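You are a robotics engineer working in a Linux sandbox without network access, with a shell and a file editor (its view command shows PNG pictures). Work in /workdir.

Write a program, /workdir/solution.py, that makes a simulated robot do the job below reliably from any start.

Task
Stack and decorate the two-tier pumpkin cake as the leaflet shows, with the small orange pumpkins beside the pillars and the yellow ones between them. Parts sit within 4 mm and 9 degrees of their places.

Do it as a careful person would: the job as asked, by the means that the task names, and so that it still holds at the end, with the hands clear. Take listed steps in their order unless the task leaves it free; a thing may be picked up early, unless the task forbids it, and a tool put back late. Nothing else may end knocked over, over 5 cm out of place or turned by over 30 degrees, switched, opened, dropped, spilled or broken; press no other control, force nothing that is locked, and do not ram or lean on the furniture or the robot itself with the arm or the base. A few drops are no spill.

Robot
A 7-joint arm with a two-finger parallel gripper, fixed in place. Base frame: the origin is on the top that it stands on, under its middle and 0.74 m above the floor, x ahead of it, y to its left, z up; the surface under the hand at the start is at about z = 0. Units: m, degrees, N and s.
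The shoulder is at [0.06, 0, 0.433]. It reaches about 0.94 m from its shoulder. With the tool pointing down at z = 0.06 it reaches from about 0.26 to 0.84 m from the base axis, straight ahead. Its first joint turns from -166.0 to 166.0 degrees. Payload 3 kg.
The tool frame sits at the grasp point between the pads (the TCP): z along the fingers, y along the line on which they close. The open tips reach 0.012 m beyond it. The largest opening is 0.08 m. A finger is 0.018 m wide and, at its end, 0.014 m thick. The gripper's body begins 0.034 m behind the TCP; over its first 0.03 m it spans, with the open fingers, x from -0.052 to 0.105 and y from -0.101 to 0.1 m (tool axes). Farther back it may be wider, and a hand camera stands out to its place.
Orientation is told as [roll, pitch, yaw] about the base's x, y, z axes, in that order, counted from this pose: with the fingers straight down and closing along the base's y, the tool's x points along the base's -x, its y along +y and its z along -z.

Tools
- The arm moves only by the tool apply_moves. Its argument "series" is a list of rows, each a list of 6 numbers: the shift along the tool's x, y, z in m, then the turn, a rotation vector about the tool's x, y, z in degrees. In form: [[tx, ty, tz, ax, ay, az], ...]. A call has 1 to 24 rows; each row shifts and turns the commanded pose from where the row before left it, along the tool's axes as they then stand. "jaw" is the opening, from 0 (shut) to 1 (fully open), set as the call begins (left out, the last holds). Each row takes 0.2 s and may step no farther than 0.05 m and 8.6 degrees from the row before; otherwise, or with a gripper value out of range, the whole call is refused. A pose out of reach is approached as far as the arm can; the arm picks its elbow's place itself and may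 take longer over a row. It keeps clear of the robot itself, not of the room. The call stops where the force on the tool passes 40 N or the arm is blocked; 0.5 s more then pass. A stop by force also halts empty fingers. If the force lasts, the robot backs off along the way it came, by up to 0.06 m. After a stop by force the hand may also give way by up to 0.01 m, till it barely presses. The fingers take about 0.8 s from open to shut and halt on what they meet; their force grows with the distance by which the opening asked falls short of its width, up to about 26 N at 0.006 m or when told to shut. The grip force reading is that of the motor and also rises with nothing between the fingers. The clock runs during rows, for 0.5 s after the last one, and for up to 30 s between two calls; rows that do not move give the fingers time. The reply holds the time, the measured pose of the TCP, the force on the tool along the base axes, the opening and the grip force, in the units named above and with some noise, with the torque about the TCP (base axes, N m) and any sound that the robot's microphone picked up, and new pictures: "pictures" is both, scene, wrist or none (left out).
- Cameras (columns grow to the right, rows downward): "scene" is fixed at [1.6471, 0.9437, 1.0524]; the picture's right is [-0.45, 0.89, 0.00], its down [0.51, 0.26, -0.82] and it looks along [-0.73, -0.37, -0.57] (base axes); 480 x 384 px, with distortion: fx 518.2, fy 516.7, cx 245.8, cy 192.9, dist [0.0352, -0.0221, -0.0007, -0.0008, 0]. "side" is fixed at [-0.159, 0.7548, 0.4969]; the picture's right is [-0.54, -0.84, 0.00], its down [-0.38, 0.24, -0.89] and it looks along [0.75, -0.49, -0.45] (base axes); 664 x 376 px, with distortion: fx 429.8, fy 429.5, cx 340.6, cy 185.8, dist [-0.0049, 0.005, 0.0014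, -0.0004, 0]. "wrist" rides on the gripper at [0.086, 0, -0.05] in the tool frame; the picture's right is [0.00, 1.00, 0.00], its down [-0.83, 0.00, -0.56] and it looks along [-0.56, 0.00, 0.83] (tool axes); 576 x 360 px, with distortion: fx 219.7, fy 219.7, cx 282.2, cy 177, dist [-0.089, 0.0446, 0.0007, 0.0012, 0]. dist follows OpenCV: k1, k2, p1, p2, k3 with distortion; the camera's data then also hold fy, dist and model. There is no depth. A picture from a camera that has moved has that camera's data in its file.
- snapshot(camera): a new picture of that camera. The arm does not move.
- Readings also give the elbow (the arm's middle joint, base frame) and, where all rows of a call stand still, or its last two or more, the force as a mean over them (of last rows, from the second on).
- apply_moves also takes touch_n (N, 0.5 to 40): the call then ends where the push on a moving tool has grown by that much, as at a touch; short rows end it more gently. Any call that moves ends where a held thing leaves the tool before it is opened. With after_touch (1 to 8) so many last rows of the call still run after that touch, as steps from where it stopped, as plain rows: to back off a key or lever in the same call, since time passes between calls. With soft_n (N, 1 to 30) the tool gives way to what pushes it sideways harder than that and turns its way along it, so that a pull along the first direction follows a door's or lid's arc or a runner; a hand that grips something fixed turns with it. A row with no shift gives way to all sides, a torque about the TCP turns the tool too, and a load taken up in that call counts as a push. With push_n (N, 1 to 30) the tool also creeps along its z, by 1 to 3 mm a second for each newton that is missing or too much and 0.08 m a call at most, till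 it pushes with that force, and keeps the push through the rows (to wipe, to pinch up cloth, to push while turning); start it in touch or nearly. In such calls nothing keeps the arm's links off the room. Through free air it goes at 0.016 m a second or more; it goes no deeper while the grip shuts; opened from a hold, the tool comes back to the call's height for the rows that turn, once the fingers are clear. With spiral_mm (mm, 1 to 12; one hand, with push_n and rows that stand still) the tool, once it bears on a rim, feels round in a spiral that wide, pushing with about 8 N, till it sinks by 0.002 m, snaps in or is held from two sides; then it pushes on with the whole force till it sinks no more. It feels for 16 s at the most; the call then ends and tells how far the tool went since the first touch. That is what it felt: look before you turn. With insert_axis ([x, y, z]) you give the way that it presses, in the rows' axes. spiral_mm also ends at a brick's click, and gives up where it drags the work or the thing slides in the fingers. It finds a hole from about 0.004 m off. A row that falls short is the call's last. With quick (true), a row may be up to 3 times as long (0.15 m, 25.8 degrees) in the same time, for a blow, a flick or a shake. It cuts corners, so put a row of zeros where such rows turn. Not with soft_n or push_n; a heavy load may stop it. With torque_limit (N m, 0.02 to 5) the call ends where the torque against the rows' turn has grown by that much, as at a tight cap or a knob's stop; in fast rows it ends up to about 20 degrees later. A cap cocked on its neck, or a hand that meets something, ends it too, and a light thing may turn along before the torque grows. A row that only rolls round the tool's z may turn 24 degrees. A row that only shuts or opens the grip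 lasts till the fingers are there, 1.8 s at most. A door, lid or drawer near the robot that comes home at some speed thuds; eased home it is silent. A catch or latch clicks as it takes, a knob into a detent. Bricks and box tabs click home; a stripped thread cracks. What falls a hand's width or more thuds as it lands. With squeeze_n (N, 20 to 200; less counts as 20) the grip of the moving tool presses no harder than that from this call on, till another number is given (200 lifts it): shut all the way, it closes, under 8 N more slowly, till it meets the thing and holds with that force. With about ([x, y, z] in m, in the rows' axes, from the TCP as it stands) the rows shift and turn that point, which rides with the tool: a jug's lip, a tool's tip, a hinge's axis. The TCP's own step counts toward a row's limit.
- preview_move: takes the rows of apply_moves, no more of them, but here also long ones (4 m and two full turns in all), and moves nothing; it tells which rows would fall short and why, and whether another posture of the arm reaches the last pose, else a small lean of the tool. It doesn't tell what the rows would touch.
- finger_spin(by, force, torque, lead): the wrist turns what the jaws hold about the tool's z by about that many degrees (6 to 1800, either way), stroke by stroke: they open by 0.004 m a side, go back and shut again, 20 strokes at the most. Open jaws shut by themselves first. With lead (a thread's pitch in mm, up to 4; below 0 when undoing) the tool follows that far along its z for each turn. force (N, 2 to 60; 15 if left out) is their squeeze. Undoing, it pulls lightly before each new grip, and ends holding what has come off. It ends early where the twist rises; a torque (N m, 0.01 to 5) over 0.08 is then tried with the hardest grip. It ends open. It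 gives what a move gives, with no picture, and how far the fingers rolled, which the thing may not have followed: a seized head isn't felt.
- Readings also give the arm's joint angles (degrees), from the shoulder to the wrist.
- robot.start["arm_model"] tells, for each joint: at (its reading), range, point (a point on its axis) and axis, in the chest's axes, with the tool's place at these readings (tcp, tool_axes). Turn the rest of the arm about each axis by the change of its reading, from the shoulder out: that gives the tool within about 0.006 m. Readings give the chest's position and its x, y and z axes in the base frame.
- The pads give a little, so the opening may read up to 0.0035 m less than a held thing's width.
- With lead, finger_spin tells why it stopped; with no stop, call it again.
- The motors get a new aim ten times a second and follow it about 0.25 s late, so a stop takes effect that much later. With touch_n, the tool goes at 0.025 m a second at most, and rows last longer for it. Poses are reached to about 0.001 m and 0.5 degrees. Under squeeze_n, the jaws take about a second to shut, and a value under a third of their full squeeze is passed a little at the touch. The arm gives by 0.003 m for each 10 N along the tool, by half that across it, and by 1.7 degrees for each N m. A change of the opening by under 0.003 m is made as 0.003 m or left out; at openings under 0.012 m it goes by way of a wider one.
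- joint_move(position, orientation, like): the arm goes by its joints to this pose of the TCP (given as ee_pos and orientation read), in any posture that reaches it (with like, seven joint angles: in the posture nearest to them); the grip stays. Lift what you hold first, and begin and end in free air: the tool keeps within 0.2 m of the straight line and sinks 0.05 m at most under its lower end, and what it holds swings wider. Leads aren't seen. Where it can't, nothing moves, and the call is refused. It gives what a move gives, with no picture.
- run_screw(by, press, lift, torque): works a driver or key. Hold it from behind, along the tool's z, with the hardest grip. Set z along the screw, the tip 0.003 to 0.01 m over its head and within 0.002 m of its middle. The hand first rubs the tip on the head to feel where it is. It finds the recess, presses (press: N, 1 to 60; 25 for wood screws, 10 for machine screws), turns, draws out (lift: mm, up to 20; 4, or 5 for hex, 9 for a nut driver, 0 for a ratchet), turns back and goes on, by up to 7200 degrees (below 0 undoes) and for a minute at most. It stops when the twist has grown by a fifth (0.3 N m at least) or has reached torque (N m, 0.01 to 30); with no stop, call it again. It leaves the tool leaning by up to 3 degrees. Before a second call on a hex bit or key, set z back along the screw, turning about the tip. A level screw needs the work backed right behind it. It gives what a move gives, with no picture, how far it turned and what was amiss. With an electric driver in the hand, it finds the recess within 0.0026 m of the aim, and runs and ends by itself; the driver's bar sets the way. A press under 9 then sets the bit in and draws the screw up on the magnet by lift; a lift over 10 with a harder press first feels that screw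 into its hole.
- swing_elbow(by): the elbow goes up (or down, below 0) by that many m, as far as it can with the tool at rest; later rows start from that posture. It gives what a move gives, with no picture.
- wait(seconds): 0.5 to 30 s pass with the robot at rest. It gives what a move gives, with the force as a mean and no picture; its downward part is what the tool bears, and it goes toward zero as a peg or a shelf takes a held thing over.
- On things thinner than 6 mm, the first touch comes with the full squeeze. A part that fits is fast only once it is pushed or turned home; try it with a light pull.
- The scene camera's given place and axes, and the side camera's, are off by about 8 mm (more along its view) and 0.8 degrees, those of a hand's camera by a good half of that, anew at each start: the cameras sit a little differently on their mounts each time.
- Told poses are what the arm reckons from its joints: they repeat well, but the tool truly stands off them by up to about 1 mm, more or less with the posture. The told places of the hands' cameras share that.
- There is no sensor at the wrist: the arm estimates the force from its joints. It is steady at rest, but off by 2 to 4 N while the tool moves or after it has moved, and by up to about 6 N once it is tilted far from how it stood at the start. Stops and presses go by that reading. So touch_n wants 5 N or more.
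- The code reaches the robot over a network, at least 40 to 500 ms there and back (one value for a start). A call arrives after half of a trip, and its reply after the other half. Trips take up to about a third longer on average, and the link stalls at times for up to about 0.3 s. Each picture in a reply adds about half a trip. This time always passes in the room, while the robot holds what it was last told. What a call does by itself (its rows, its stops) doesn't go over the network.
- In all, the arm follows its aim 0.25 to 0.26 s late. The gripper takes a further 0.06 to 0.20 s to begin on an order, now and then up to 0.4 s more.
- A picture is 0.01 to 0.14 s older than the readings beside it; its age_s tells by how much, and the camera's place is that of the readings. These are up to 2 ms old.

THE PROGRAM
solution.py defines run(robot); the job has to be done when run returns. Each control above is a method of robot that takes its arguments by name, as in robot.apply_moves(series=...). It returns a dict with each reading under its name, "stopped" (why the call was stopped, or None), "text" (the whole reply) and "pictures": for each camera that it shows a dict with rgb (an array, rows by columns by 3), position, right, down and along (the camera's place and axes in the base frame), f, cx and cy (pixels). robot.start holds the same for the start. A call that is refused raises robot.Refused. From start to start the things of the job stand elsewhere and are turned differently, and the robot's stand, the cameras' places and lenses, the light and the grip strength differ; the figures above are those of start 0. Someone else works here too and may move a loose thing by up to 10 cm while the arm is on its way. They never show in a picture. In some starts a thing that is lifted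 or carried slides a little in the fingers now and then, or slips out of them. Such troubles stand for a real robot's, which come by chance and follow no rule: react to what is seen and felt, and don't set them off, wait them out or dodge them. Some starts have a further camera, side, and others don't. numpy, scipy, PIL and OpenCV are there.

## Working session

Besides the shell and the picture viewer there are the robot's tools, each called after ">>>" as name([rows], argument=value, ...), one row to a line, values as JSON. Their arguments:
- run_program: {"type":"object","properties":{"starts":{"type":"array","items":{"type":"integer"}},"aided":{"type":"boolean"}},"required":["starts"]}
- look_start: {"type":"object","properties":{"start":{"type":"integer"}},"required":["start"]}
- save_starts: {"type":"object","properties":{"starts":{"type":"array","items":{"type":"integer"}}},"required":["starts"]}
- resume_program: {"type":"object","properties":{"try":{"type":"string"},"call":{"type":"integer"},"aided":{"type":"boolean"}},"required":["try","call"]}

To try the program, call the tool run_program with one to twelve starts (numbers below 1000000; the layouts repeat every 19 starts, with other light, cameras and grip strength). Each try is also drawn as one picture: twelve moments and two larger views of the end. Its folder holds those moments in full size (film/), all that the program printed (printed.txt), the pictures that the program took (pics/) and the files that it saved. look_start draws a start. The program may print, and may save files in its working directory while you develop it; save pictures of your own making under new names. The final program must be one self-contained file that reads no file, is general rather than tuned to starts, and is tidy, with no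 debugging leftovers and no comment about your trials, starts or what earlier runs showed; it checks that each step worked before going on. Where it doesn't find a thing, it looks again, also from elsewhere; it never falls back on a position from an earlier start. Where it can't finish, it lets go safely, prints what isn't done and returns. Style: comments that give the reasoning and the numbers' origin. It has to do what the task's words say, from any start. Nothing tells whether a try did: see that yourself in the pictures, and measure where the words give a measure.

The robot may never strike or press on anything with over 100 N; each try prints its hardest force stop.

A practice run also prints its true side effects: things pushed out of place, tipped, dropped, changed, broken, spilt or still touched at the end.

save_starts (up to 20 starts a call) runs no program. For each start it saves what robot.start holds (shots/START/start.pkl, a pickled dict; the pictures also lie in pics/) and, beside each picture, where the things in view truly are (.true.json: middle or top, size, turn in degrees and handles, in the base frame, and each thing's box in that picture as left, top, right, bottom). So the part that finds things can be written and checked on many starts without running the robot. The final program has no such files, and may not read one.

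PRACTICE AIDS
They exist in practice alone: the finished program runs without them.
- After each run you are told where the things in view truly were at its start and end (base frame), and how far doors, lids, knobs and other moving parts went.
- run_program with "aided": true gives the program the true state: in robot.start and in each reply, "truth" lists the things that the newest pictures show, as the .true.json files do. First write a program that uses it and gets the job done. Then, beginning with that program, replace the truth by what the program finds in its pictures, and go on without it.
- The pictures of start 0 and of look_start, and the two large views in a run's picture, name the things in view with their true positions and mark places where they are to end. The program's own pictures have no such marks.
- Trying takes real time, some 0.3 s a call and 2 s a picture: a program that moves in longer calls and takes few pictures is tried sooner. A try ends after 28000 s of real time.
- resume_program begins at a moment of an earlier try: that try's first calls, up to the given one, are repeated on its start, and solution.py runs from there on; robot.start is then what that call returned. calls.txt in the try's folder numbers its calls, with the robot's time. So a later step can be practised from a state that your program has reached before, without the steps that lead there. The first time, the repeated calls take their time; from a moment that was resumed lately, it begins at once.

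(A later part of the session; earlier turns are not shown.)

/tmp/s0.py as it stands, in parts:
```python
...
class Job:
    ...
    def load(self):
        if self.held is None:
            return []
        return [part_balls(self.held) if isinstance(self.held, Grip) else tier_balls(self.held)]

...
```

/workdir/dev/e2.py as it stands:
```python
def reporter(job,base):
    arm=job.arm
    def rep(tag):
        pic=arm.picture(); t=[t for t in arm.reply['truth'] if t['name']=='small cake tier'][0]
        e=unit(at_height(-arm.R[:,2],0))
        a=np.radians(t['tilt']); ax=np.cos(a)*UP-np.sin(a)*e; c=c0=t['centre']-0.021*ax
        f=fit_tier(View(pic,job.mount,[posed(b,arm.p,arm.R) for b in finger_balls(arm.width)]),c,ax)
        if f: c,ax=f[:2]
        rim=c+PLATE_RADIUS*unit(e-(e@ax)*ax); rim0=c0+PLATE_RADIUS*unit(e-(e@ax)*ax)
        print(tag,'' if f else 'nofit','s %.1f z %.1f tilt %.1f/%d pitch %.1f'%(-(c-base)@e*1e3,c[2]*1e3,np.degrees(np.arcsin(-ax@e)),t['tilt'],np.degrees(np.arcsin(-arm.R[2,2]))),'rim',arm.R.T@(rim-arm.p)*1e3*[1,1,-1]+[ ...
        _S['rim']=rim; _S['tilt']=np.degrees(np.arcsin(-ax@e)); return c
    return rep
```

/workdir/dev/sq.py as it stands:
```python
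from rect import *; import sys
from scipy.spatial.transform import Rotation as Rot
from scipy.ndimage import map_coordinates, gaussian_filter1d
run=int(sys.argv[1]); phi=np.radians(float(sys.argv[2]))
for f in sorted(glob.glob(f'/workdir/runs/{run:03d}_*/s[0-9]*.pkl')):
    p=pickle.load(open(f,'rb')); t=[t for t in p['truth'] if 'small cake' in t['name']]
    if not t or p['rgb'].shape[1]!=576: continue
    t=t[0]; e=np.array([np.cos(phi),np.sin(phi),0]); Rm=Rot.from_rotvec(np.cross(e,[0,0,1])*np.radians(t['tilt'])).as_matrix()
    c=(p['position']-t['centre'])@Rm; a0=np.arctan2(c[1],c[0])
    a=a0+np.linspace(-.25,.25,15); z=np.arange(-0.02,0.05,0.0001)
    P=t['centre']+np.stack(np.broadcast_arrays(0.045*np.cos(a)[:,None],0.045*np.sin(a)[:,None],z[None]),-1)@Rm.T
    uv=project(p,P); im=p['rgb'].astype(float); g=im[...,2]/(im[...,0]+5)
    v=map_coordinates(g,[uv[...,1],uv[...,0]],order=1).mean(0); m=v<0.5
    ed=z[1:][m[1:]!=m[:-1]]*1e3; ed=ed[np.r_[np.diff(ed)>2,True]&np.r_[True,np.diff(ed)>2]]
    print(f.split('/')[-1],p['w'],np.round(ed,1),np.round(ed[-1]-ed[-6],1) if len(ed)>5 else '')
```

View /workdir/runs/138_start0/film.png

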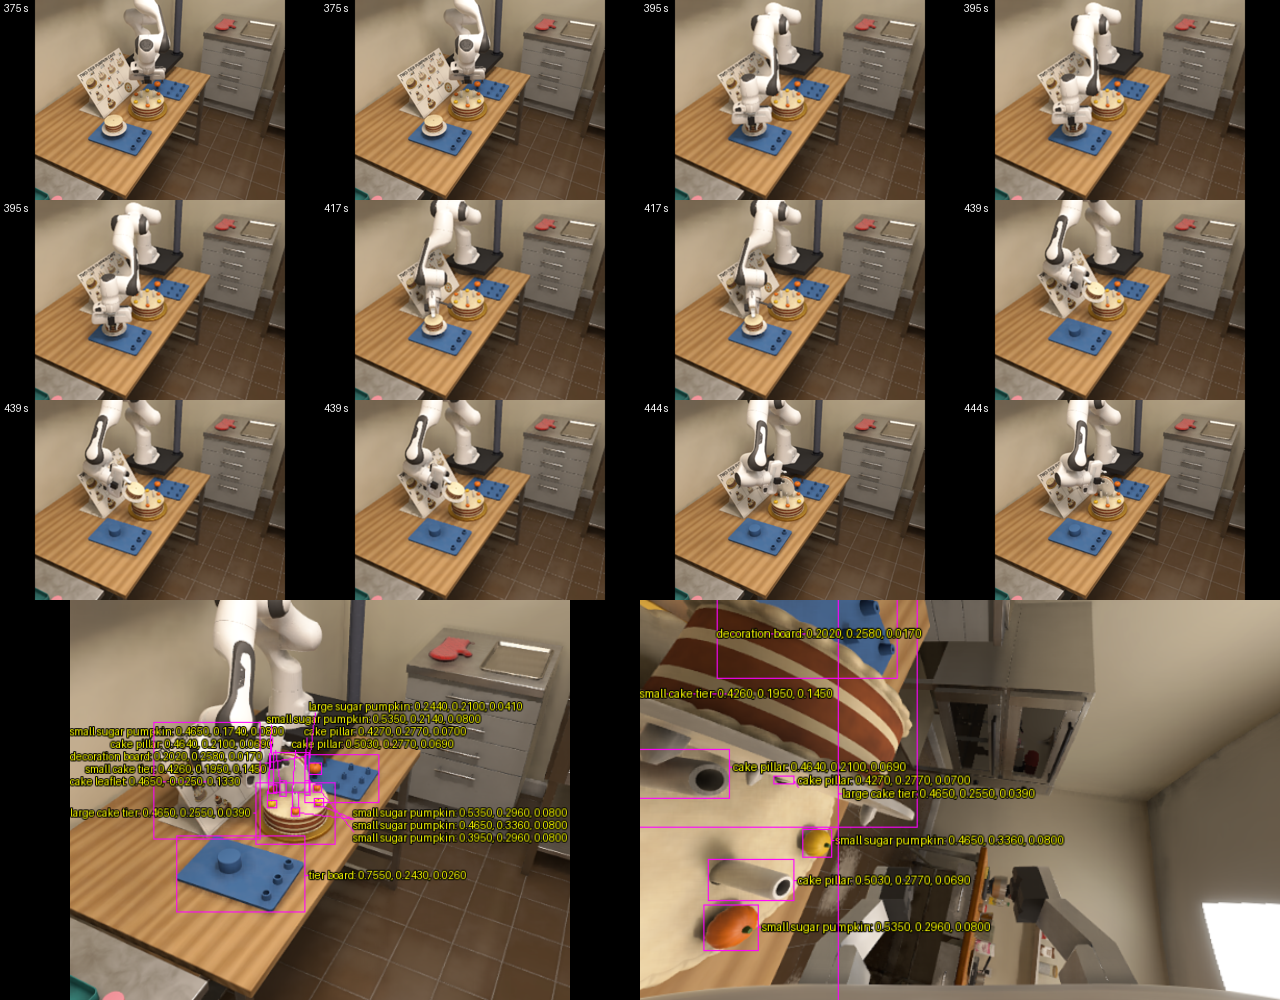

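```bash
cd /workdir; ls runs/050_* | head -20; for d in $(ls runs | sed -n 12,140p); do n=${d%%_*}; if [ "$n" != "$p" ]; then echo "$d $(head -c 90 runs/$d/printed.txt | head -1)"; fi; p=$n; done | head -120
```

```text
calls.txt
film
film.png
pics
printed.txt
s000_held.pkl
s000_held.png
s001_open.pkl
s001_open.png
s002_5s.pkl
s002_5s.png
s003_30s.pkl
s003_30s.png
solution.py
011_start12 go [ 0.4566 -0.0029  0.3707] err mm [-0.6  0.   0.2] deg [ 0.  -0.1  0. ] F [-1.7, -1.0, 0
012_start0 go [0.4283 0.2755 0.34  ] err mm [-0.5  0.6 -0.1] deg [0.  0.  0.1] F [0.8, 0.1, -0.3] M [
013_start0 jaw 0.08 -> 0.0796 0.2 [0.4282, 0.2756, 0.2399] [-0.5, -25.2, 25.2] F [0.5, -0.4, 0.4] [0.
014_start0 25.75
015_start0 26.5
016_start0 jm [0.7091 0.2522 0.2328] err [-0.1 -0.1  0.3] deg [ 0.1  0.1 -0.2] like [  31.   40.    1
017_start0 jm [0.7091 0.2522 0.2328] err [-0.1 -0.1  0.3] deg [ 0.1  0.1 -0.2] like [  31.   40.    1
018_start0    th 41.0
019_start0 jm [0.687  0.2478 0.2125] err [ 0.5 -0.3  0.5] deg [ 0.  -0.2 -0. ] like [  26.   35.    1
020_start0    TRUTH held [([0.772, 0.2, 0.076], -176.0, 8, [0.03, 0.123])] w 0.0068 25.8 F [0.9, -2.8
021_start0    TRUTH held [([0.771, 0.2, 0.078], -177.0, 10, [0.028, 0.127])] w 0.0061 26.1 F [4.7, -4
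022_start0    TRUTH held [([0.771, 0.2, 0.079], -177.0, 14, [0.023, 0.134])] w 0.004 26.1 F [2.3, -5.
023_start0 jm [0.7183 0.2603 0.2326] err [0.7 0.  0.1] deg [ 0.2  0.1 -0.2] like [  31.   46.    3.  
024_start0 jm [0.7214 0.2272 0.196 ] err [0.  0.  0.5] deg [ 0.1 -0.  -0.1] like [19. 43. -0. 90. -0.
025_start0 jm [0.7214 0.2272 0.196 ] err [0.3 0.  0.5] deg [ 0.2 -0.  -0. ] like [19. 43. -0. 90. -0.
026_start0 jm [0.7182 0.257  0.2123] err [ 0.5  0.4 -0.2] deg [-0.  -0.1 -0.2] like [  31.   47.    3
027_start0 jm [0.7799 0.1762 0.196 ] err [ 0.2 -0.2  0. ] deg [-0.2 -0.1  0.1] like [  14.   51.   -0
028_start0 jm [0.7916 0.189  0.196 ] err [-0.  -0.4  0.2] deg [-0.4 -0.  -0. ] like [  14.   54.    0
029_start0 par      shift -11.0 side  0.7 z  59.8 tilt 16 yaw -175.0 tip r  32.4 w 0.0508 f 1.8 err [
030_start0 jm [0.7155 0.2602 0.2138] err [ 0.1 -0.1  0.3] deg [0.  0.  0.1] like [  32.   48.    2.  
031_start0 jm [0.7916 0.189  0.196 ] err [ 0.3  0.5 -0.2] deg [ 0.1 -0.1 -0.1] like [  14.   54.    0
032_start0 a7       shift -13.2 side  0.2 z  54.2 tilt 8 yaw -177.0 tip r  49.9 w 0.0126 f 0.0 err [0
033_start0 a7       shift -13.2 side  0.2 z  54.2 tilt 8 yaw -177.0 tip r  49.9 w 0.0126 f 0.0 err [0
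034_start0 go [0.4283 0.2755 0.44  ] err mm [ -13.6   33.8 -134.8] deg [-0.6  2.2  2.2] F [0.8, -1.6,
035_start0 g        shift -14.2 side  0.6 z  55.3 tilt 9 yaw -178.0 tip r  51.0 w 0.0086 f 19.7 err [
036_start0 jm [0.16 0.52 0.2 ] err [-0.1  0.   0.2] deg [-0.1  0.3 -0.2] like [ 79.  20.  -0. 131.  -
037_start0 jm [0.7916 0.189  0.196 ] err [ 0.1 -0.2  0.5] deg [ 0.1 -0.1 -0.2] like [  14.   54.    0
038_start0    th 24
039_start0    th 36.75
040_start0 in       shift   7.3 side 21.8 z  56.3 tilt 27 yaw 172.0 tip r  30.6 w 0.0799 f 0.1 err [-
041_start0 in       shift  -0.8 side  0.6 z  52.0 tilt 0 yaw -176.0 tip r  38.9 w 0.0796 f 0.1 err [0
042_start0 g        shift -14.6 side  0.6 z  55.2 tilt 8 yaw -177.0 tip r  51.2 w 0.0086 f 16.1 err [
043_start0 w        shift -50.0 side  0.2 z  42.3 tilt 27 yaw -175.0 tip r  63.7 w 0.0101 f 0.1 err [
044_start0 39       shift -54.5 side -0.0 z  42.3 tilt 27 yaw -176.0 tip r  51.7 w 0.0101 f 0.1 err [
045_start0 in       shift -55.0 side  0.8 z  42.3 tilt 27 yaw -176.0 tip r  52.3 w 0.0104 f 0.1 err [
046_start0 clear 1.8
047_start0 39       shift -54.5 side -0.0 z  42.3 tilt 27 yaw -176.0 tip r  51.4 w 0.0101 f 0.1 err [
048_start0 jm [0.757 0.209 0.2  ] err [0.3 0.1 0.3] deg [-0.1  0.2  0.2] like [17. 48. -0. 81. -0. 51
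049_start0 held     shift -15.9 side -0.0 z  54.5 tilt 22 yaw -169.0 tip r  37.9 w 0.0374 f 7.2 err [
050_start0 held     shift -16.9 side -0.8 z  55.4 tilt 21 yaw -169.0 tip r  38.3 w 0.0407 f 3.0 err [
051_start0 held     shift -14.0 side -1.1 z  57.1 tilt 19 yaw -169.0 tip r  35.2 w 0.0443 f 2.6 err [
052_start0 held     shift -13.1 side  0.4 z  58.0 tilt 18 yaw -172.0 tip r  34.5 w 0.0479 f 2.3 err [
053_start0 start    shift  -9.2 side  1.0 z  58.5 tilt 13 yaw -175.0 tip r  30.9 w 0.0533 f 1.1 err [
054_start0 41       shift  -8.8 side  0.3 z  55.8 tilt 16 yaw -175.0 tip r  31.3 w 0.0421 f 7.3 err [
055_start0 {'name': 'small cake tier', 'centre': [0.755, 0.201, 0.187], 'size': [0.136, 0.136, 0.066]
056_start0 yaw 60
057_start0 jm [0.244 0.21  0.196] err [0.2 0.1 0.2] deg [ 0.  -0.  -0.1] like [ 49.  -6.  -0. 168.   
058_start0 jm [0.55 0.3  0.42] err [-0.4  0.3 -0.1] deg [-0.1  0.2 -0.1] like [  55.   40.   -3.   90
059_start0 jm [0.2625 0.37   0.15  ] err [-0.2  0.1  0.5] deg [-0.1  0.   0.2] like [ 61.  19.   0. 1
060_start0 jm [0.7199 0.2583 0.2123] err [0.  0.2 0.2] deg [ 0.3 -0.  -0.1] like [  31.   48.    3.  
061_start0 jm [0.7199 0.2583 0.2123] err [ 0.4 -0.6  0.6] deg [ 0.1  0.1 -0.1] like [  31.   48.    3
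062_start0 jm [0.7199 0.2583 0.2123] err [-0.2 -0.3  0.1] deg [ 0.2  0.2 -0.2] like [  31.   48.    3
063_start0 jm [0.7199 0.2583 0.2123] err [-0.2 -0.3  0.1] deg [ 0.2  0.2 -0.2] like [  31.   48.    3
064_start0 jm [0.674 0.355 0.198] err [-0.5  0.2  0. ] deg [0.  0.1 0.2] like [ 33.  39.  -3. 108.  -
065_start0 pick pillar [ 28  42   1 100  17  26 -46] w 0.0151 0.0151 26.1 None ([-0.2, -0.2, -0.2], 0
066_start1 pick pillar [-23  42   0  99  19  28 -54] w 0.0154 0.0154 30.3 None ([0.6, -0.2, -0.4], 0)
067_start9 start along 0 side 0 z 73 0 131.0 [1.2 0.5 1.8] 0.0797 0.1 [0. 0. 0.]
068_start9 up along 1 side 0 z 75 3 132.0 [1.9 0.8 0. ] 0.0799 0.2 [ 0.   1.9 31.1]
069_start9 tip along 4 side 0 z 77 8 132.0 h 0.066 [1.5 0.4 1.3] 0.0799 0.6 [ 0.6 -9.3 41.1]
070_start9 in along 0 side 0 z 73 0 131.0 h 0.066 [1.9 0.7 2.1] 0.0797 0.0 [ 0.5  5.9 33.1]
071_start9 tip along 4 side 0 z 75 4 131.0 h 0.066 [1.7 1.1 1.3] 0.0799 0.6 [-0.1 -4.  35.6]
072_start9 pushed along -9 side 0 z 73 0 131.0 h 0.066 [ 1.1 -0.6  1.7] 0.0797 0.1 [ -0.2 -83.3 128.1
073_start9 tip along 0 side 0 z 77 7 130.0 h 0.066 [3.6 0.7 0.6] 0.0799 0.2 [-0.3 -9.4 35.7]
074_start9 tip along 0 side 0 z 77 7 130.0 h 0.066 [3.6 0.7 0.6] 0.0799 0.2 [-0.2 -9.  35.6]
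075_start0 tip along 0 side 0 z 77 8 -177.0 h 0.066 [ 1.6 -5.5 -3.3] 0.0799 0.3 [-0.1 -8.8 42. ]
076_start0 held along 0 side 0 z 86 16 -176.0 h 0.066 [ 0.9 -5.5 -4.5] 0.0428 8.2 [ 0.2 -6.2 48.4]
077_start0 0.044 1 {} 44.3/1.2 44.3/0.7 44.3/0.7 44.3/0.5
078_start9 1.0:0.0/0.1 1.1:0.0/0.0 1.0:0.1/0.1 1.0:0.0/0.0 1.0:0.0/0.1 1.0:0.0/0.1 1.0:0.0/0.1 1.0:0.
079_start9 0.0152 5.8:15.7/0>1 1.4:15.5/3>2 5.7:15.7/1>0 1.2:15.5/1>1 5.6:15.7/1>0 1.2:15.7/0>0 1.0:1
080_start0 cake pillar 1.0:15.1/0>1 1.3:15.1/0>0 1.1:15.1/0>0 | 1.4:14.8/26>26 1.5:14.8/26>26 1.5:14.
081_start11 full 0.0428 44.3
082_start9 in al 0 sd 0 z 52 tilt 0 131.0 [2.4 0.7 2.2] 0.0797 0.0 [  0.3 -14.8  38.2]
083_start9 63.099999999999994
084_start0 TROUBLE calibrate the cake's holes were not seen in the same places from four sides
085_start0 113.27637237315605 {'name': 'small cake tier', 'centre': [0.756, 0.21, 0.076], 'size': [0.
086_start0 113.19999999999999 {'name': 'small cake tier', 'centre': [0.756, 0.209, 0.077], 'size': [0
087_start0 113.1655672602976 {'name': 'small cake tier', 'centre': [0.76, 0.2, 0.078], 'size': [0.136
088_start0 0  al -8.2 z 53.0 tilt -0.3 | heel 96.2 66.7 p 35.9 rel 87.9 [ 2.4 -3.4 -0.4] 0.0799 0.1 -
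089_start0 0.05  al -7.8 z 52.7 tilt 0.0 | heel 51.4 51.4 p 27.9 rel 43.7 [-0.6 -1.9  0.4] 0.0799 0.1
090_start0 0.05  al -7.8 z 52.7 tilt 0.0 | heel 50.9 51.6 p 27.6 rel 43.2 [-0.3 -2.3 -0.1] 0.0799 0.1
091_start0 0.05  al -7.6 z 52.8 tilt -0.0 | heel 50.9 51.3 p 27.6 rel 43.4 [ 0.3 -3.4 -0.2] 0.0799 0.
092_start0 TROUBLE stack_tier the thing is not in the fingers
093_start0 0  al -2.0 z 57.5 tilt 9.1 | heel 46.7 64.6 p 18.0 rel 45.3 [ 0.6 -5.  -3.2] 0.0799 0.2 -1
094_start0 clock: 427.6
095_start0 Traceback (most recent call last):
096_start0 0.047 47.5/3.9 202,21 202,21 202,21 202,21 202,21 202,21 202,21 202,21 202,21 202,21 202,2
097_start0 0 0.0475 1.7:47.9/1.1S 3.2:43.6/15.5 4.1:48.6/2.6 5.0:48.2/2.1   al 4.5 z 59.0 tilt 21.6 |
098_start0 0.0475 2.1:48.6/1.7S 2.9:42.1/11.9S 3.8:47.2/0.1 4.7:47.2/0.1 [ -0.3 -10.7 106.2] 24
099_start11 0.043 2.0:43.2/0.9S 3.5:43.2/0.0 5.1:43.2/0.0 [-15.8 139.3] 23 0.066
100_start0 0.043 2.3:43.9/3.4S 3.6:44.3/4.6 4.9:44.3/4.9 [-8.9 43.9] 23 0.066
101_start11 0.051 1.5:49.4/3.2S 49.6/3.0 None [-7.8 40.3] 20
102_start11 0.051 1.6:50.2/3.7S 50.0/2.2 None [-6.7 41.5] 20
103_start11 0.0008 72.0 71.2>72.0,72.0(1.5) 70.4>72.0,72.0(1.5) 69.6>69.0,69.0(1.6) 68.8>69.0,69.0(1.5
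104_start11 before  al -4.6 z 57.9 tilt 9.6 | heel 47.3 64.5 p 17.8 rel 43.3 [ 4.1 -0.6 -0.8] 0.08 0.2
105_start0 shut 0.0432 26.0
106_start0 shut 0.0432 26.0
107_start2 0.0469 5.5 [0.5 0.3 0.2]
108_start2 None None 0.0462 5.9 0.5750017489145111
109_start2 None None 0.0462 5.8 0.8837656300886934
110_start0 Traceback (most recent call last):
111_start0 Traceback (most recent call last):
112_start0 az 135 -18.227645575239805 0.7055076167117166 [  31.2   46.6    0.    94.1  -77.7   57.5 -
113_start5 az 213.11923768079697 [ 13.   37.7  -0.  109.8 146.1  33.2 -70.3]
114_start5 az 213.14448984880954 [ 13.   37.7  -0.  109.8 146.1  33.2 -70.3]
115_start5 az 213.13519524994518 [ 13.   37.7  -0.  109.8 146.1  33.2 -70.3]
116_start5 az 213.13287970944356 [ 13.   37.7  -0.  109.8 146.1  33.2 -70.3]
117_start2 before  s -0.5 z 127.7 tilt 0.1/0 pitch 5.9 rim [-0.1  5.6 -9. ] /-8.9 Fz 3.4 15.6 0.1
118_start11 Traceback (most recent call last):
```

```bash
cd /workdir; head -c 3500 dev/p4_pinch.py; ls -la dev/e0.py dev/e1.py dev/e2.py dev/tier_t.py dev/sq.py dev/flat.py; cat shots/0/pics/*scene.true.json 2>/dev/null | python -c "
import json,sys
d=json.load(sys.stdin)
for t in (d if isinstance(d,list) else d['things']):
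    if 'small cake' in t['name']: print(t)"
```

```text
# ------------------------------------------------------------------- ways of doing each thing

CAMERA = np.array([0.087, 0.0, -0.05])                                      # in the tool's axes
CAMERA_AXES = np.array([[0, 1, 0], [-0.83, 0, -0.56], [-0.56, 0, 0.83]]).T  # right, down, along
GAZE = 23       # from the fingers to the middle of the picture's part above them

Grip = namedtuple('Grip', 'kind tip axis')  # a held part's lower end and its axis, in the tool's axes


def part_balls(grip):
    kind = grip.kind
    if kind in (PILLAR, STICK):
        stations = [(h, kind.radius) for h in np.linspace(kind.radius, kind.top - kind.foot - kind.radius, 12)]
    else:
        stations = [(0.002, 0.002), (0.01, 0.002), ((kind.holder + kind.top) / 2 - kind.foot, kind.radius)]
    return np.array([[*(grip.tip + h * grip.axis), r] for h, r in stations])


def finger_balls(opening):
    """Each finger with its mount, a little enlarged: what has to be left out of a picture."""
    finger = np.vstack([FINGER, [[x, y, -0.046, 0.003] for x in (-0.009, 0.009) for y in (0.014, 0.03)]])
    finger = finger + [0, opening / 2, 0, 0.0015]
    return [finger, finger * [1, -1, 1, 1]]


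def sight_balls(target):
    """Points on the line from the camera to `target` (tool axes), which must not be hidden."""
    way = CAMERA - target
    lengths = np.arange(0.02, np.linalg.norm(way), 0.01)
    return np.c_[target + lengths[:, None] * unit(way), np.zeros(len(lengths))]


def way_out(R):
    """Straight up; backward along the fingers where they lie nearly level under something."""
    return UP if R[2, 2] < -0.8 else -R[:, 2]


class Table:
    """Where the things are, as last seen."""

    def __init__(self):
        self.cake = self.leaflet = None
        self.board = None       # the tier board: its pedestal, and the azimuth of the pillars' end
        self.tier = None        # the small tier's middle while it stands on the pedestal
        self.patches = []       # the two blue boards, as points
        self.waiting = []       # (kind, place) of the parts in their holders
        self.holders = []       # (kind, place) of the emptied holders
        self.filled = set()     # the PLACES that are done
        self.stacked = []       # (radius, top) of the small tier and of what stands on it

    def hole(self, place):
        if place.ring:
            return self.cake.hole(place)
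        return at_height(self.cake.middle, self.stacked[(LARGE, STICK).index(place.kind)][1])

    def drums(self):
        """The cake so far."""
        drums = [(*self.cake.middle[:2], CAKE_RADIUS, 0, CAKE_TOP)]
        drums += [(*self.hole(p)[:2], p.kind.radius, 0, seated_top(p.kind, CAKE_TOP)) for p in self.filled if p.ring]
        if self.stacked:
            drums.append((*self.cake.middle[:2], PLATE_RADIUS, 0, PILLAR_TOP + PLATE_THICKNESS))
        return drums + [(*self.cake.middle[:2], radius, 0, top) for radius, top in self.stacked]

    def obstacles(self, skip=None, sink=None, floor=BOARD_TOP):
        """`skip`: a spot whose things are left out. `sink`: the height of a top that a part goes into."""
        drums = [(*p[:2], kind.radius, 0, kind.top) for kind, p in self.waiting]
        drums += [(*p[:2], 0.012 if kind is PILLAR else 0.009, 0, kind.holder) for kind, p in self.holders]
        if self.board:
            drums.append((*self.board.middle[:2], PEDESTAL_RADIUS, 0, PEDESTAL_TOP))
        if self.tier is not None:
            drums += [(*self.tier[:2], PLA-rw-r--r-- 1 agent agent 2700 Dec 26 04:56 dev/e0.py
-rw-r--r-- 1 agent agent 1256 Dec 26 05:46 dev/e1.py
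-rw-r--r-- 1 agent agent  919 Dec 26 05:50 dev/e2.py
-rw-r--r-- 1 agent agent 1598 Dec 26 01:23 dev/flat.py
-rw-r--r-- 1 agent agent 1112 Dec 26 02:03 dev/sq.py
-rw-r--r-- 1 agent agent 1947 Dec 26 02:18 dev/tier_t.py
{'name': 'small cake tier', 'centre': [0.757, 0.209, 0.073], 'size': [0.136, 0.136, 0.066], 'yaw': -177.0, 'tilt': 0, 'foot_top_z': [0.04, 0.106], 'box': [129, 220, 176, 262]}
```

```bash
cd /workdir; for d in 112_start0 115_start5 116_start5 117_start2; do echo "== $d"; head -c 1500 runs/$d/printed.txt; echo; done; echo; sed -n '/^def run(robot):/,$p' runs/117_start2/solution.py | tail -n 32
```

```text
== 112_start0
az 135 -18.227645575239805 0.7055076167117166 [  31.2   46.6    0.    94.1  -77.7   57.5 -136.8]
start  al 0.0 z 52.8 tilt -0.2 mid [-0.6  7.9 66.2] ax [ -0.2 -30.6] [ 0.2 -3.6 -1.1] 0.0799 0.0 -177.0 0
under  al -0.1 z 52.7 tilt -0.0 mid [ 0.2 -4.  55.3] ax [ -0.1 -27.1] [ 1.1 -4.1 -2.3] 0.0799 0.0 -177.0 0
tipped  al -9.0 z 60.0 tilt 20.0 mid [  0.1 -39.6  72. ] ax [0.9 0.1] [ 1.2 -5.2 -2.1] 0.0799 0.4 -175.0 20
w  al -48.2 z 43.3 tilt 27.1 mid [  1.8 -27.3 114.7] ax [3.7 7.4] [ 1.6 -6.2  0.1] 0.05 0.1 -172.0 27
w  al -48.0 z 43.1 tilt 27.3 mid [  2.2 -17.6 114.6] ax [3.6 7.6] [ 0.8 -6.6 -0.5] 0.0299 0.0 -172.0 27
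w  al -48.7 z 43.4 tilt 27.1 mid [  1.8  -5.3 114.8] ax [3.8 4.1] [ 0.6 -4.6 -1.3] 0.0119 0.1 -172.0 27
shut  al -48.3 z 43.1 tilt 27.2 mid [  2.7  -0.9 114.9] ax [3.6 3.2] [ 0.8 -3.6 -0.8] 0.0 20.2 -172.0 27
lift  al -48.7 z 43.4 tilt 27.0 mid [  2.3 -27.5 118. ] ax [3.8 8.9] [ 1.  -5.2 -1.4] 0.0 20.2 -172.0 27
lift  al -48.8 z 43.1 tilt 27.0 mid [  2.4 -82.7 116. ] ax [ 3.9 18.8] [ 0.5 -5.1 -2. ] 0.0 20.0 -172.0 27
high  al -48.7 z 44.1 tilt 26.0 mid [   2.5 -170.8  128. ] ax [ 4.2 17.8] [ 1.3 -5.4 -2.5] 0.0 20.7 -172.0 27
wait  al -48.8 z 44.0 tilt 26.0 mid [   2.4 -170.9  128.1] ax [ 4.2 17.8] [ 1.3 -5.3 -2.6] 0.0 20.8 -172.0 27
wait  al -48.9 z 44.4 tilt 25.7 mid [   2.4 -170.5  128.1] ax [ 4.3 17.5] [ 1.3 -5.2 -2.6] 0.0 20.6 -172.0 27
wait  al -48.9 z 44.2 tilt 25.9 mid [   2.3 -170.8  128. ] ax [ 4.3 17.7] [ 1.4 -5.5 -2.5] 0.0 20.4 -172.0 27

== 115_start5
az 213.13519524994518 [ 13.   37.7  -0.  109.8 146.1  33.2 -70.3]
start  s -0.3 z 52.4 tilt -0.2/0 pitch 27.4 rim [-0.1 10.1 -0.3] roll 0.0 [ 1.1 -0.1  1.2] 0.0798 0.0 -179.0
under  s -0.3 z 52.3 tilt -0.1/0 pitch 27.1 rim [-0.6  0.4 16. ] roll -0.1 [ 0.9 -0.6  0.6] 0.0798 0.1 -179.0
fast const  s 1.3 z 57.1 tilt 9.5/10 pitch 27.0 rim [ 0.1 -0.3 13.8] roll 1.4 [ 1.9 -0.7 -1.5] 0.0798 0.7 -179.0
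down  s 2.2 z 52.5 tilt -0.2/0 pitch 27.9 rim [-0.5  4.2 14.5] roll 0.2 [ 0.9 -0.1  0.5] 0.0798 0.1 -178.0
under  s 2.1 z 52.3 tilt -0.2/0 pitch 26.9 rim [ 0.3  0.2 15.9] roll 0.1 [ 0.6 -0.3  0.7] 0.0798 0.0 -178.0
fast rot  s 4.4 z 56.7 tilt 10.1/10 pitch 12.0 rim [ 0.3  0.3 12.9] roll -0.5 [ 1.5 -0.5 -1.4] 0.0798 0.3 -179.0
down  s 5.5 z 52.5 tilt -0.2/0 pitch 27.7 rim [-0.   4.4 14.5] roll 0.1 [ 1.  -0.8  1.3] 0.0798 0.0 -179.0
under  s 5.4 z 52.3 tilt -0.1/0 pitch 27.2 rim [-0.6 -0.1 15.6] roll -0.0 [ 1.2  0.2 -0.5] 0.0798 0.1 -179.0
slow const  s 7.2 z 56.1 tilt 9.6/10 pitch 27.2 rim [-0.6  0.1 13.5] roll -0.9 [ 0.8 -0.3 -1.9] 0.0798 0.1 -179.0
down  s 8.0 z 52.4 tilt -0.2/0 pitch 27.7 rim [-0.5  3.8 14.4] roll 0.1 [ 1.4 -0.3  0.6] 0.0798 0.1 -179.0

== 116_start5
az 213.13287970944356 [ 13.   37.7  -0.  109.8 146.1  33.2 -70.3]
start  s -0.5 z 52.4 tilt -0.1/0 pitch 27.3 rim [-0.2  9.8 -0.4] roll -0.1 [0.9 0.9 0.6] 0.0798 0.1 -179.0
under  s -0.4 z 52.1 tilt -0.1/0 pitch 28.9 rim [-0.5  1.6 18.6] roll 0.1 [ 1.3 -0.1  0.6] 0.0798 0.1 -179.0
tipped  s 3.1 z 59.4 tilt 15.2/15 pitch 17.9 rim [-0.5  0.4 15.2] roll -1.3 [ 1.4 -1.2 -1.1] 0.0798 0.1 -179.0
drawn  s 3.2 z 59.5 tilt 15.7/16 pitch 17.9 rim [-0.5  0.4 14.9] roll -1.4 [ 1.6 -0.8 -0.5] 0.0798 0.2 -179.0
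w  s 6.7 z 58.4 tilt 15.8/16 pitch 17.9 rim [-0.8  0.5 10.9] roll -1.5 [ 0.8 -1.4  0.3] 0.0473 0.2 -180.0
w  s 7.6 z 58.4 tilt 15.8/16 pitch 18.7 rim [-0.9  0.5 10.1] roll -1.3 [ 1.4 -0.4  0.2] 0.0403 0.1 -180.0
w  s 9.3 z 57.9 tilt 15.5/15 pitch 21.7 rim [-0.9  0.3  7.7] roll -1.2 [0.7 0.  0.3] 0.0333 0.0 -180.0
w  s 13.7 z 56.4 tilt 14.6/15 pitch 24.4 rim [-1.2  0.8  3.1] roll -1.4 [ 1.8 -0.9  0.2] 0.0265 0.1 -180.0
w  s 17.0 z 52.5 tilt -0.1/0 pitch 26.6 rim [ -0.9 -18.   -7.9] roll 0.1 [ 2.1 -0.3  1.2] 0.0185 0.1 -180.0
w  s 17.3 z 52.7 tilt -0.3/0 pitch 28.9 rim [ -0.9 -17.3  -8.4] roll 0.5 [ 0.8 -0.5  1.1] 0.0114 0.0 -180.0
shut  s 17.0 z 52.3 tilt -0.2/0 pitch 30.7 rim [ -0.6 -19.9  -8.4] roll -0.1 [1.5 0.2 1. ] 0.0 16.3 -180.0
lift  s 18.2 z 51.6 tilt 0.0/0 pitch 23.6 rim [ -0.8 -32.5  -9.5] roll -0.3 [2.4 0.6 0. ] 0.0 16.2 -180.0
lift  s 17.2 z 51.8 tilt -0.0/0 pitch 13.8 rim [ -1.4 -48.3  -5.6] roll -0.4 [ 1.6 -0.8 -0.6] 0.0 16.6 -180.0
lift  s 16.7 z 52.4 tilt -0.4/0 pitc
== 117_start2
before  s -0.5 z 127.7 tilt 0.1/0 pitch 5.9 rim [-0.1  5.6 -9. ] /-8.9 Fz 3.4 15.6 0.1
b14 nofit s -1.0 z 127.0 tilt 1.0/1 pitch 5.6 rim [-0.5 -0.5 15.3] /15.3 Fz 4.3 3.1 17.8
 up nofit s -2.1 z 137.2 tilt 7.0/7 pitch 6.2 rim [ 0.1 -0.5 15.8] /15.8 Fz -1.5 2.0 18.6
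 up2 nofit s -2.1 z 149.2 tilt 7.0/7 pitch 6.2 rim [-0.  -0.6 15.4] /15.4 Fz 0.6 2.0 18.9
b12 nofit s 0.4 z 127.0 tilt 0.0/0 pitch 5.6 rim [-0.3 -1.  12.2] /12.2 Fz 3.9 3.1 19.8
 up nofit s -1.5 z 134.2 tilt 8.0/8 pitch 6.1 rim [-0.4 -1.4 13. ] /13.0 Fz 0.7 2.0 18.0
 up2 nofit s -1.5 z 147.2 tilt 8.0/8 pitch 6.1 rim [-0.4 -1.1 12.6] /12.6 Fz -0.3 2.0 17.8
b10 nofit s 0.0 z 127.0 tilt 1.0/1 pitch 5.7 rim [-0.5 -1.1 10. ] /10.0 Fz 2.5 2.7 18.7
 up nofit s -1.9 z 134.3 tilt 9.0/9 pitch 6.1 rim [-0.8 -0.8 10.7] /10.7 Fz 0.2 2.0 17.9
 up2 nofit s -2.6 z 145.4 tilt 11.0/11 pitch 6.1 rim [-0.2  0.5 10.6] /10.6 Fz 0.1 2.4 19.4
b8 nofit s 0.0 z 126.0 tilt 1.0/1 pitch 5.6 rim [-0.8 -0.9  7.6] /7.6 Fz 4.4 2.7 19.2
 up nofit s -0.9 z 133.3 tilt 9.0/9 pitch 6.3 rim [-1.4 -0.9  7.5] /7.5 Fz 1.5 2.0 18.5
 up2 nofit s -3.4 z 138.8 tilt 16.0/16 pitch 6.3 rim [-1.2  0.3  7.6] /7.6 Fz -0.8 2.0 19.6
b7 nofit s 0.7 z 126.0 tilt 2.0/2 pitch 5.9 rim [-1.3 -0.8  6.9] /6.9 Fz 3.6 2.4 18.9
 up nofit s -1.2 z 133.3 tilt 10.0/10 pitch 5.9 rim [-1.  -0.7  7.4] /7.4 Fz 0.2 2.0 18.2
 up2 nofit s -2.7 z 138.9 tilt 17.0/17 pitch 5.9 rim [-0.8  0.6  7.1] /7.1 Fz 1.3 2.0 18.2
b6 nofit s 0.7 z 126.0 tilt 2.0/2 pitch 5.6 rim [-0.9 -0.4  5.4] /5.4 Fz 2

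       [ 0.       ,  0.9510565, -0.309017 ]])), (array([0.7236696, 0.2653882, 0.1074972]), array([[ 0.9363694,  0.0908497,  0.3390556],
       [ 0.3510162, -0.2423502, -0.9044634],
       [ 0.       ,  0.9659258, -0.258819 ]])), (array([0.7236696, 0.2653882, 0.1314972]), array([[ 0.9363694,  0.0849185,  0.3405895],
       [ 0.3510162, -0.2265283, -0.9085552],
       [ 0.       ,  0.9702957, -0.2419219]])), (array([0.7236696, 0.2653882, 0.2314972]), array([[ 0.9363694,  0.0849185,  0.3405895],
       [ 0.3510162, -0.2265283, -0.9085552],
       [ 0.       ,  0.9702957, -0.2419219]]))], 7, 0.08)}'''.strip()
def reporter(job,base):
    arm=job.arm
    def rep(tag):
        pic=arm.picture(); t=[t for t in arm.reply['truth'] if t['name']=='small cake tier'][0]
        e=unit(at_height(-arm.R[:,2],0))
        a=np.radians(t['tilt']); ax=np.cos(a)*UP-np.sin(a)*e; c=c0=t['centre']-0.021*ax
        f=fit_tier(View(pic,job.mount,[posed(b,arm.p,arm.R) for b in finger_balls(arm.width)]),c,ax)
        if f: c,ax=f[:2]
        rim=c+PLATE_RADIUS*unit(e-(e@ax)*ax); rim0=c0+PLATE_RADIUS*unit(e-(e@ax)*ax)
        print(tag,'' if f else 'nofit','s %.1f z %.1f tilt %.1f/%d pitch %.1f'%(-(c-base)@e*1e3,c[2]*1e3,np.degrees(np.arcsin(-ax@e)),t['tilt'],np.degrees(np.arcsin(-arm.R[2,2]))),'rim',arm.R.T@(rim-arm.p)*1e3*[1,1,-1]+[0,arm.width*500,12],'/%.1f'%(12-(arm.R.T@(rim0-arm.p))[2]*1e3),'Fz',arm.force[2],'%.1f'%(arm.width*1e3),arm.squeeze)
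        _S['rim']=rim; _S['tilt']=np.degrees(np.arcsin(-ax@e)); return c
    return rep
def run(robot):
    job=restore(robot,STATE); arm,table=job.arm,job.table; c=at_height(table.cake.middle,PILLAR_TOP); rep=reporter(job,c)
    az=90; e=heading(az); R=sideways(az,6)
    def P(b,w,up=0): return c+0.068*e+up*UP+R@[0,w/2,b-0.012],R
    arm.jaws(0.016,squeeze_n=20)
    way=job.plan([Way(0,[P(-0.02,0.016,0.06)],[hand_balls(0.016)])],table.obstacles(),'x'); job.travel(way)
    arm.move(*P(-0.01,0.016,-0.005)); c=at_height(rep('before'),PILLAR_TOP)
    for b in (0.014,0.012,0.010,0.008,0.007,0.006):
        arm.align(*P(b,0.016,-0.005)); arm.jaws(0.0); rep('b%d'%(b*1e3))
        arm.move(*P(b,0.004,0.018),step=0.003); rep(' up')
        if _S['tilt']<16: arm.move(*P(b,0.004,0.03),step=0.003); robot.wait(seconds=3); rep(' up2')
        arm.move(*P(b,0.004,0.001),step=0.002,touch_n=10); arm.jaws(0.016); arm.move(*P(b,0.016,-0.005))
    rep('end')
```

```bash
cd /workdir; for d in 024_start0 026_start0 069_start9 074_start9 083_start9; do echo "== $d"; grep -v "^jm\|^go " runs/$d/printed.txt | cut -c1-130 | head -n 9; tac runs/$d/solution.py | sed '/^def run(robot):/q' | tac | cut -c1-220 | head -n 22; done
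```

```text
== 024_start0
   TRUTH above [([0.757, 0.209, 0.073], -177.0, 0, [0.04, 0.106])] w 0.0796 0.1 F [0.2, -0.2, 1.5] [0.11, 0.11, 0.02]
   TRUTH down [([0.757, 0.209, 0.073], -177.0, 0, [0.04, 0.106])] w 0.0796 0.0 F [1.2, -0.1, 1.9] [-0.09, 0.44, 0.05]
   TRUTH s-30 [([0.76, 0.206, 0.073], -178.0, 0, [0.04, 0.106])] w 0.0799 1.2 F [-1.0, 0.9, 1.8] [-0.18, 0.08, 0.02]
   TRUTH s-25 [([0.765, 0.204, 0.073], -178.0, 0, [0.04, 0.106])] w 0.0799 0.3 F [-2.7, 0.6, 3.5] [-0.17, 0.01, -0.01]
   TRUTH s-20 [([0.766, 0.204, 0.073], -177.0, 0, [0.04, 0.107])] w 0.0799 1.1 F [-8.6, 2.6, 3.8] [-0.29, -0.05, -0.03]
   TRUTH s-15 [([0.771, 0.202, 0.074], -177.0, 2, [0.038, 0.109])] w 0.0799 1.3 F [-7.6, 3.5, 4.7] [-0.16, 0.19, -0.01]
   TRUTH s-10 [([0.776, 0.2, 0.073], -177.0, 1, [0.038, 0.109])] w 0.0799 1.0 F [-5.7, 2.8, 3.8] [0.11, 0.07, -0.01]
   TRUTH s-5 [([0.78, 0.198, 0.074], -177.0, 2, [0.038, 0.109])] w 0.0799 1.1 F [-4.4, 2.8, 0.7] [0.02, 0.08, -0.15]
   TRUTH s0 [([0.786, 0.195, 0.074], -177.0, 2, [0.037, 0.11])] w 0.0799 0.6 F [-5.1, 3.1, 2.6] [0.09, 0.04, -0.13]
def run(robot):
    a=begin(robot)
    T=np.array([0.757,0.209,0]); yaw=-27; e=az(yaw); R=tool(yaw,0); z=0.076*Z
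    jaw(a,0.08); a.go(a.p+0.1*Z)
    jm(a,T-0.04*e+z+0.12*Z,R)
    a.go(T-0.04*e+z+0.04*Z,R,step=0.02); trw(a,'above')
    a.go(T-0.04*e+z,R,step=0.005); trw(a,'down')
    for s in (-30,-25,-20,-15,-10,-5,0,5,11):
        a.go(T+s*1e-3*e+z,R,step=0.002); trw(a,f's{s}')
    p,R=a.cmd
    a.go(p+0.01*Z,R,step=0.002); trw(a,'lift')
    a.go(p+0.04*Z,R,step=0.004); trw(a,'lift2')
== 026_start0
   TRUTH pre [([0.757, 0.209, 0.073], -177.0, 0, [0.04, 0.106])] w 0.0796 0.0 F [1.2, -4.1, 0.0] [0.05, -0.01, 0.11]
   TRUTH d0 [([0.757, 0.209, 0.073], -177.0, 0, [0.04, 0.106])] w 0.0796 0.1 F [-0.2, -3.6, -1.1] [0.08, 0.07, 0.09]
   TRUTH in [([0.757, 0.208, 0.073], -177.0, 0, [0.04, 0.106])] w 0.0799 1.0 F [-2.8, -0.6, -0.6] [0.2, 0.06, 0.12]
   TRUTH a5 [([0.76, 0.205, 0.076], -176.0, 5, [0.034, 0.118])] w 0.0799 0.9 F [-0.8, -2.8, -3.5] [0.18, 0.04, 0.15]
   TRUTH a10 [([0.762, 0.202, 0.078], -176.0, 10, [0.029, 0.127])] w 0.0799 0.4 F [1.0, -6.4, -3.2] [0.02, -0.13, 0.02]
   TRUTH a15 [([0.764, 0.2, 0.079], -176.0, 14, [0.024, 0.135])] w 0.0799 0.5 F [1.7, -5.4, -3.1] [-0.06, -0.06, -0.11]
   TRUTH w0.07 [([0.765, 0.199, 0.079], -176.0, 15, [0.023, 0.135])] w 0.0698 0.7 F [1.4, -6.0, -2.3] [-0.01, -0.1, 0.1]
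   TRUTH w0.06 [([0.765, 0.199, 0.079], -176.0, 14, [0.024, 0.134])] w 0.0601 0.2 F [1.4, -5.5, -2.1] [0.11, -0.13, 0.08]
   TRUTH w0.055 [([0.766, 0.198, 0.079], -176.0, 15, [0.023, 0.135])] w 0.0551 0.4 F [3.2, -5.7, 1.2] [0.34, -0.01, 0.0]
def run(robot):
    a=begin(robot)
    T=np.array([0.757,0.209,0]); phi=129; sg=1; e=az(phi); d=0.023
    def pose(al,th,w,d,o=0.017,drop=0):
        R,u,n=side_tool(phi,th,sg); al=np.radians(al); L=0.098-d
        rim=T+(-0.03+L*np.cos(al))*e+(0.052+L*np.sin(al)-drop)*Z
        return rim+w/2*n-(0.012-o)*u,R
    jaw(a,0.08); a.go(a.p+0.1*Z)
    th=29
    p,R=pose(0,th,0.08,0,drop=0.002); u=R[:,2]
    jm(a,p-0.02*u+0.12*Z,R,like=np.array([31,50,0,88,-86,56,-129.]))
    a.go(p-0.02*u+0.02*Z,R,step=0.02); a.go(p-0.02*u,R,step=0.004); trw(a,'pre'); a.go(p,R,step=0.004); trw(a,'d0')
    a.go(*pose(0,th,0.08,d,drop=0.002),step=0.004); trw(a,'in')
    for al,th in ((5,21),(10,16),(15,16)):
        a.go(*pose(al,th,0.08,d),step=0.002,turn=1); trw(a,f'a{al}')
    for w in (0.07,0.06,0.055,0.052,0.049,0.046):
        a.go(*pose(15,16,w,d),step=0.002,turn=1); jaw(a,w,2); a.r=robot.wait(seconds=0.5); trw(a,f'w{w}')
    p,R=a.cmd
    a.go(p+0.004*Z,R,step=0.002); trw(a,'lift4')
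    a.go(p+0.01*Z,side_tool(phi,12,sg)[0],step=0.002,turn=1); trw(a,'lift10')
    a.go(p+0.03*Z,side_tool(phi,3,sg)[0],step=0.002,turn=1); trw(a,'lift30')
    a.go(p+0.08*Z,side_tool(phi,-5,sg)[0],step=0.006,turn=2); a.r=robot.wait(seconds=1); trw(a,'level')
== 069_start9
tip along 4 side 0 z 77 8 132.0 h 0.066 [1.5 0.4 1.3] 0.0799 0.6 [ 0.6 -9.3 41.1]
0.07 along 6 side 0 z 78 11 132.0 h 0.066 [1.8 1.1 1.6] 0.07 0.1 [ 0.6 -7.4 43. ]
0.062 along 8 side 0 z 79 14 132.0 h 0.066 [1.6 0.8 1.5] 0.0622 0.7 [ 0.7 -5.5 44.7]
0.056 along 10 side 0 z 80 17 133.0 h 0.066 [2.1 0.9 1.2] 0.0561 0.4 [ 0.7 -4.7 46.6]
0.052 along 12 side 1 z 79 18 133.0 h 0.066 [1.9 0.1 1.1] 0.0512 1.1 [ 0.2 -5.3 47.9]
0.048 along 13 side -1 z 76 20 133.0 h 0.066 [1.9 0.4 0.3] 0.0447 3.1 [ 1.3 -5.6 51.1]
0.0445 along 15 side -1 z 74 19 133.0 h 0.066 [2.1 0.  1.8] 0.0449 1.9 [ 1.6 -6.  53.3]
0.041 along 17 side 0 z 72 20 133.0 h 0.066 [ 2.4 -0.2  1.5] 0.0417 1.9 [ 0.5 -6.7 55.2]
open along 17 side 0 z 72 13 132.0 h 0.066 [2.6 0.1 1.2] 0.0601 0.0 [ 0.5 -6.6 55.2]
def run(robot):
    arm,T,az,e,rep,S=setup(robot); P=[S(*s) for s in SCOOP]
    arm.align(*P[0]); arm.move(*P[1],step=0.004); arm.move(*P[2],step=0.004)
    for i,p in enumerate(P[3:]): arm.move(*p,step=0.002,turn=1)
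    rep('tip')
    for w in (0.07,0.062,0.056,0.052,0.048,0.0445,0.041): arm.jaws(w); rep(w)
    arm.jaws(0.06); rep('open')
== 074_start9
tip along 0 side 0 z 77 7 130.0 h 0.066 [3.6 0.7 0.6] 0.0799 0.2 [-0.2 -9.  35.6]
dict_keys(['stopped', 'text', 'taken', 'truth', 'pictures']) taken
0.058 58.1/1.0 1.2:58.1/0.2 2.5:58.1/0.5 3.8:58.1/0.1
dict_keys(['stopped', 'text', 'taken', 'truth', 'pictures']) taken
0.05 44.5/1.8 1.3:50.1/1.5 2.5:50.0/0.5 3.8:50.0/0.9 5.1:50.1/1.3 6.3:50.1/1.1 7.8:50.1/0.9 9.1:50.1/1.6 10.4:50.1/1.8 11.7:50.1/1
dict_keys(['stopped', 'text', 'taken', 'truth', 'pictures']) taken
0.058 58.2/1.0 1.3:58.2/0.9 2.5:58.2/0.8 3.8:58.2/1.0
dict_keys(['stopped', 'text', 'taken', 'truth', 'pictures']) taken
0.047 46.5/2.6 1.2:46.6/3.0 2.7:46.6/2.5 3.9:46.6/3.1 5.2:46.6/3.5 6.5:46.6/3.6 7.8:46.6/3.3 9.1:46.6/3.4 10.3:46.6/2.9 11.6:46.6/
def run(robot):
    arm,T,az,e,rep,S=setup(robot); rep('tip')
    for w in (0.058,0.050,0.058,0.047,0.058,0.042): course(robot,w,3 if w>0.055 else 14)
== 083_start9
63.099999999999994
pushed al -9 sd 0 z 52 tilt 0 132.0 [1.5 0.  1.6] 0.0797 0.1 [ -0.6 -99.8 141.3]
rim al -9 sd 0 z 52 tilt 0 131.0 [1.6 0.7 4.8] 0.0797 0.0 [ 0.6 -0.2 50.8]
in al -7 sd 0 z 52 tilt 0 131.0 [2.9 1.7 4.1] 0.0797 0.0 [  1.2 -16.9  32.4]
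tip al -6 sd 0 z 56 tilt 7 131.0 [2.1 0.5 0.9] 0.0799 0.9 [  0.3 -31.5  39. ]
shut al -2 sd 1 z 59 tilt 20 132.0 [ 1.8  0.  -0.2] 0.0449 5.0 [  0.1 -27.3  41. ]
0.006 al -1 sd 1 z 66 tilt 16 132.0 [ 2.3  0.5 -0.6] 0.0455 6.1 [  0.1 -28.4  40.7]
0.03 al -0 sd 2 z 92 tilt 15 132.0 [2.7 0.2 0.2] 0.0455 5.8 [ -0.4 -27.2  40.9]
shaken al 0 sd 0 z 92 tilt 15 132.0 [ 2.9  1.6 -0.5] 0.0455 6.6 [  0.2 -27.7  40.6]
def run(robot):
    arm,T,az,e,rep,S=setup(robot); slow=dict(step=0.002,turn=1); print(az)
    fpush(arm,T,az,0.009); rep('pushed')
    arm.align(*S(0.097,0.066,36)); arm.move(*S(0.077,0.0505,34),step=0.004); rep('rim')
    arm.move(*S(0.065,0.0495,31),step=0.004); arm.move(*S(0.050,0.0495,29),step=0.002); rep('in')
    for s in SCOOP[3:]: arm.move(*S(*s),**slow)
    rep('tip'); arm.jaws(0.0455); rep('shut'); p=arm.aim[0]
    for rise,pitch in ((0.006,15),(0.03,14)): arm.move(p+rise*UP,sideways(az,pitch),step=0.003,turn=1.5); rep(rise)
    R=arm.aim[1]
    for k in range(3):
        arm.move(p+0.13*UP,R); arm.move(p+0.13*UP+0.08*heading(az+90),R); arm.move(p+0.13*UP+0.05*e,R); arm.move(p+0.03*UP,R); robot.wait(seconds=10); rep('shaken')
    arm.move(p+0.008*UP,sideways(az,16),step=0.003); arm.jaws(0.08); arm.move(*S(0.050,0.056,22.5),**slow); arm.move(*S(0.055,0.049,29),**slow); rep('down')
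```

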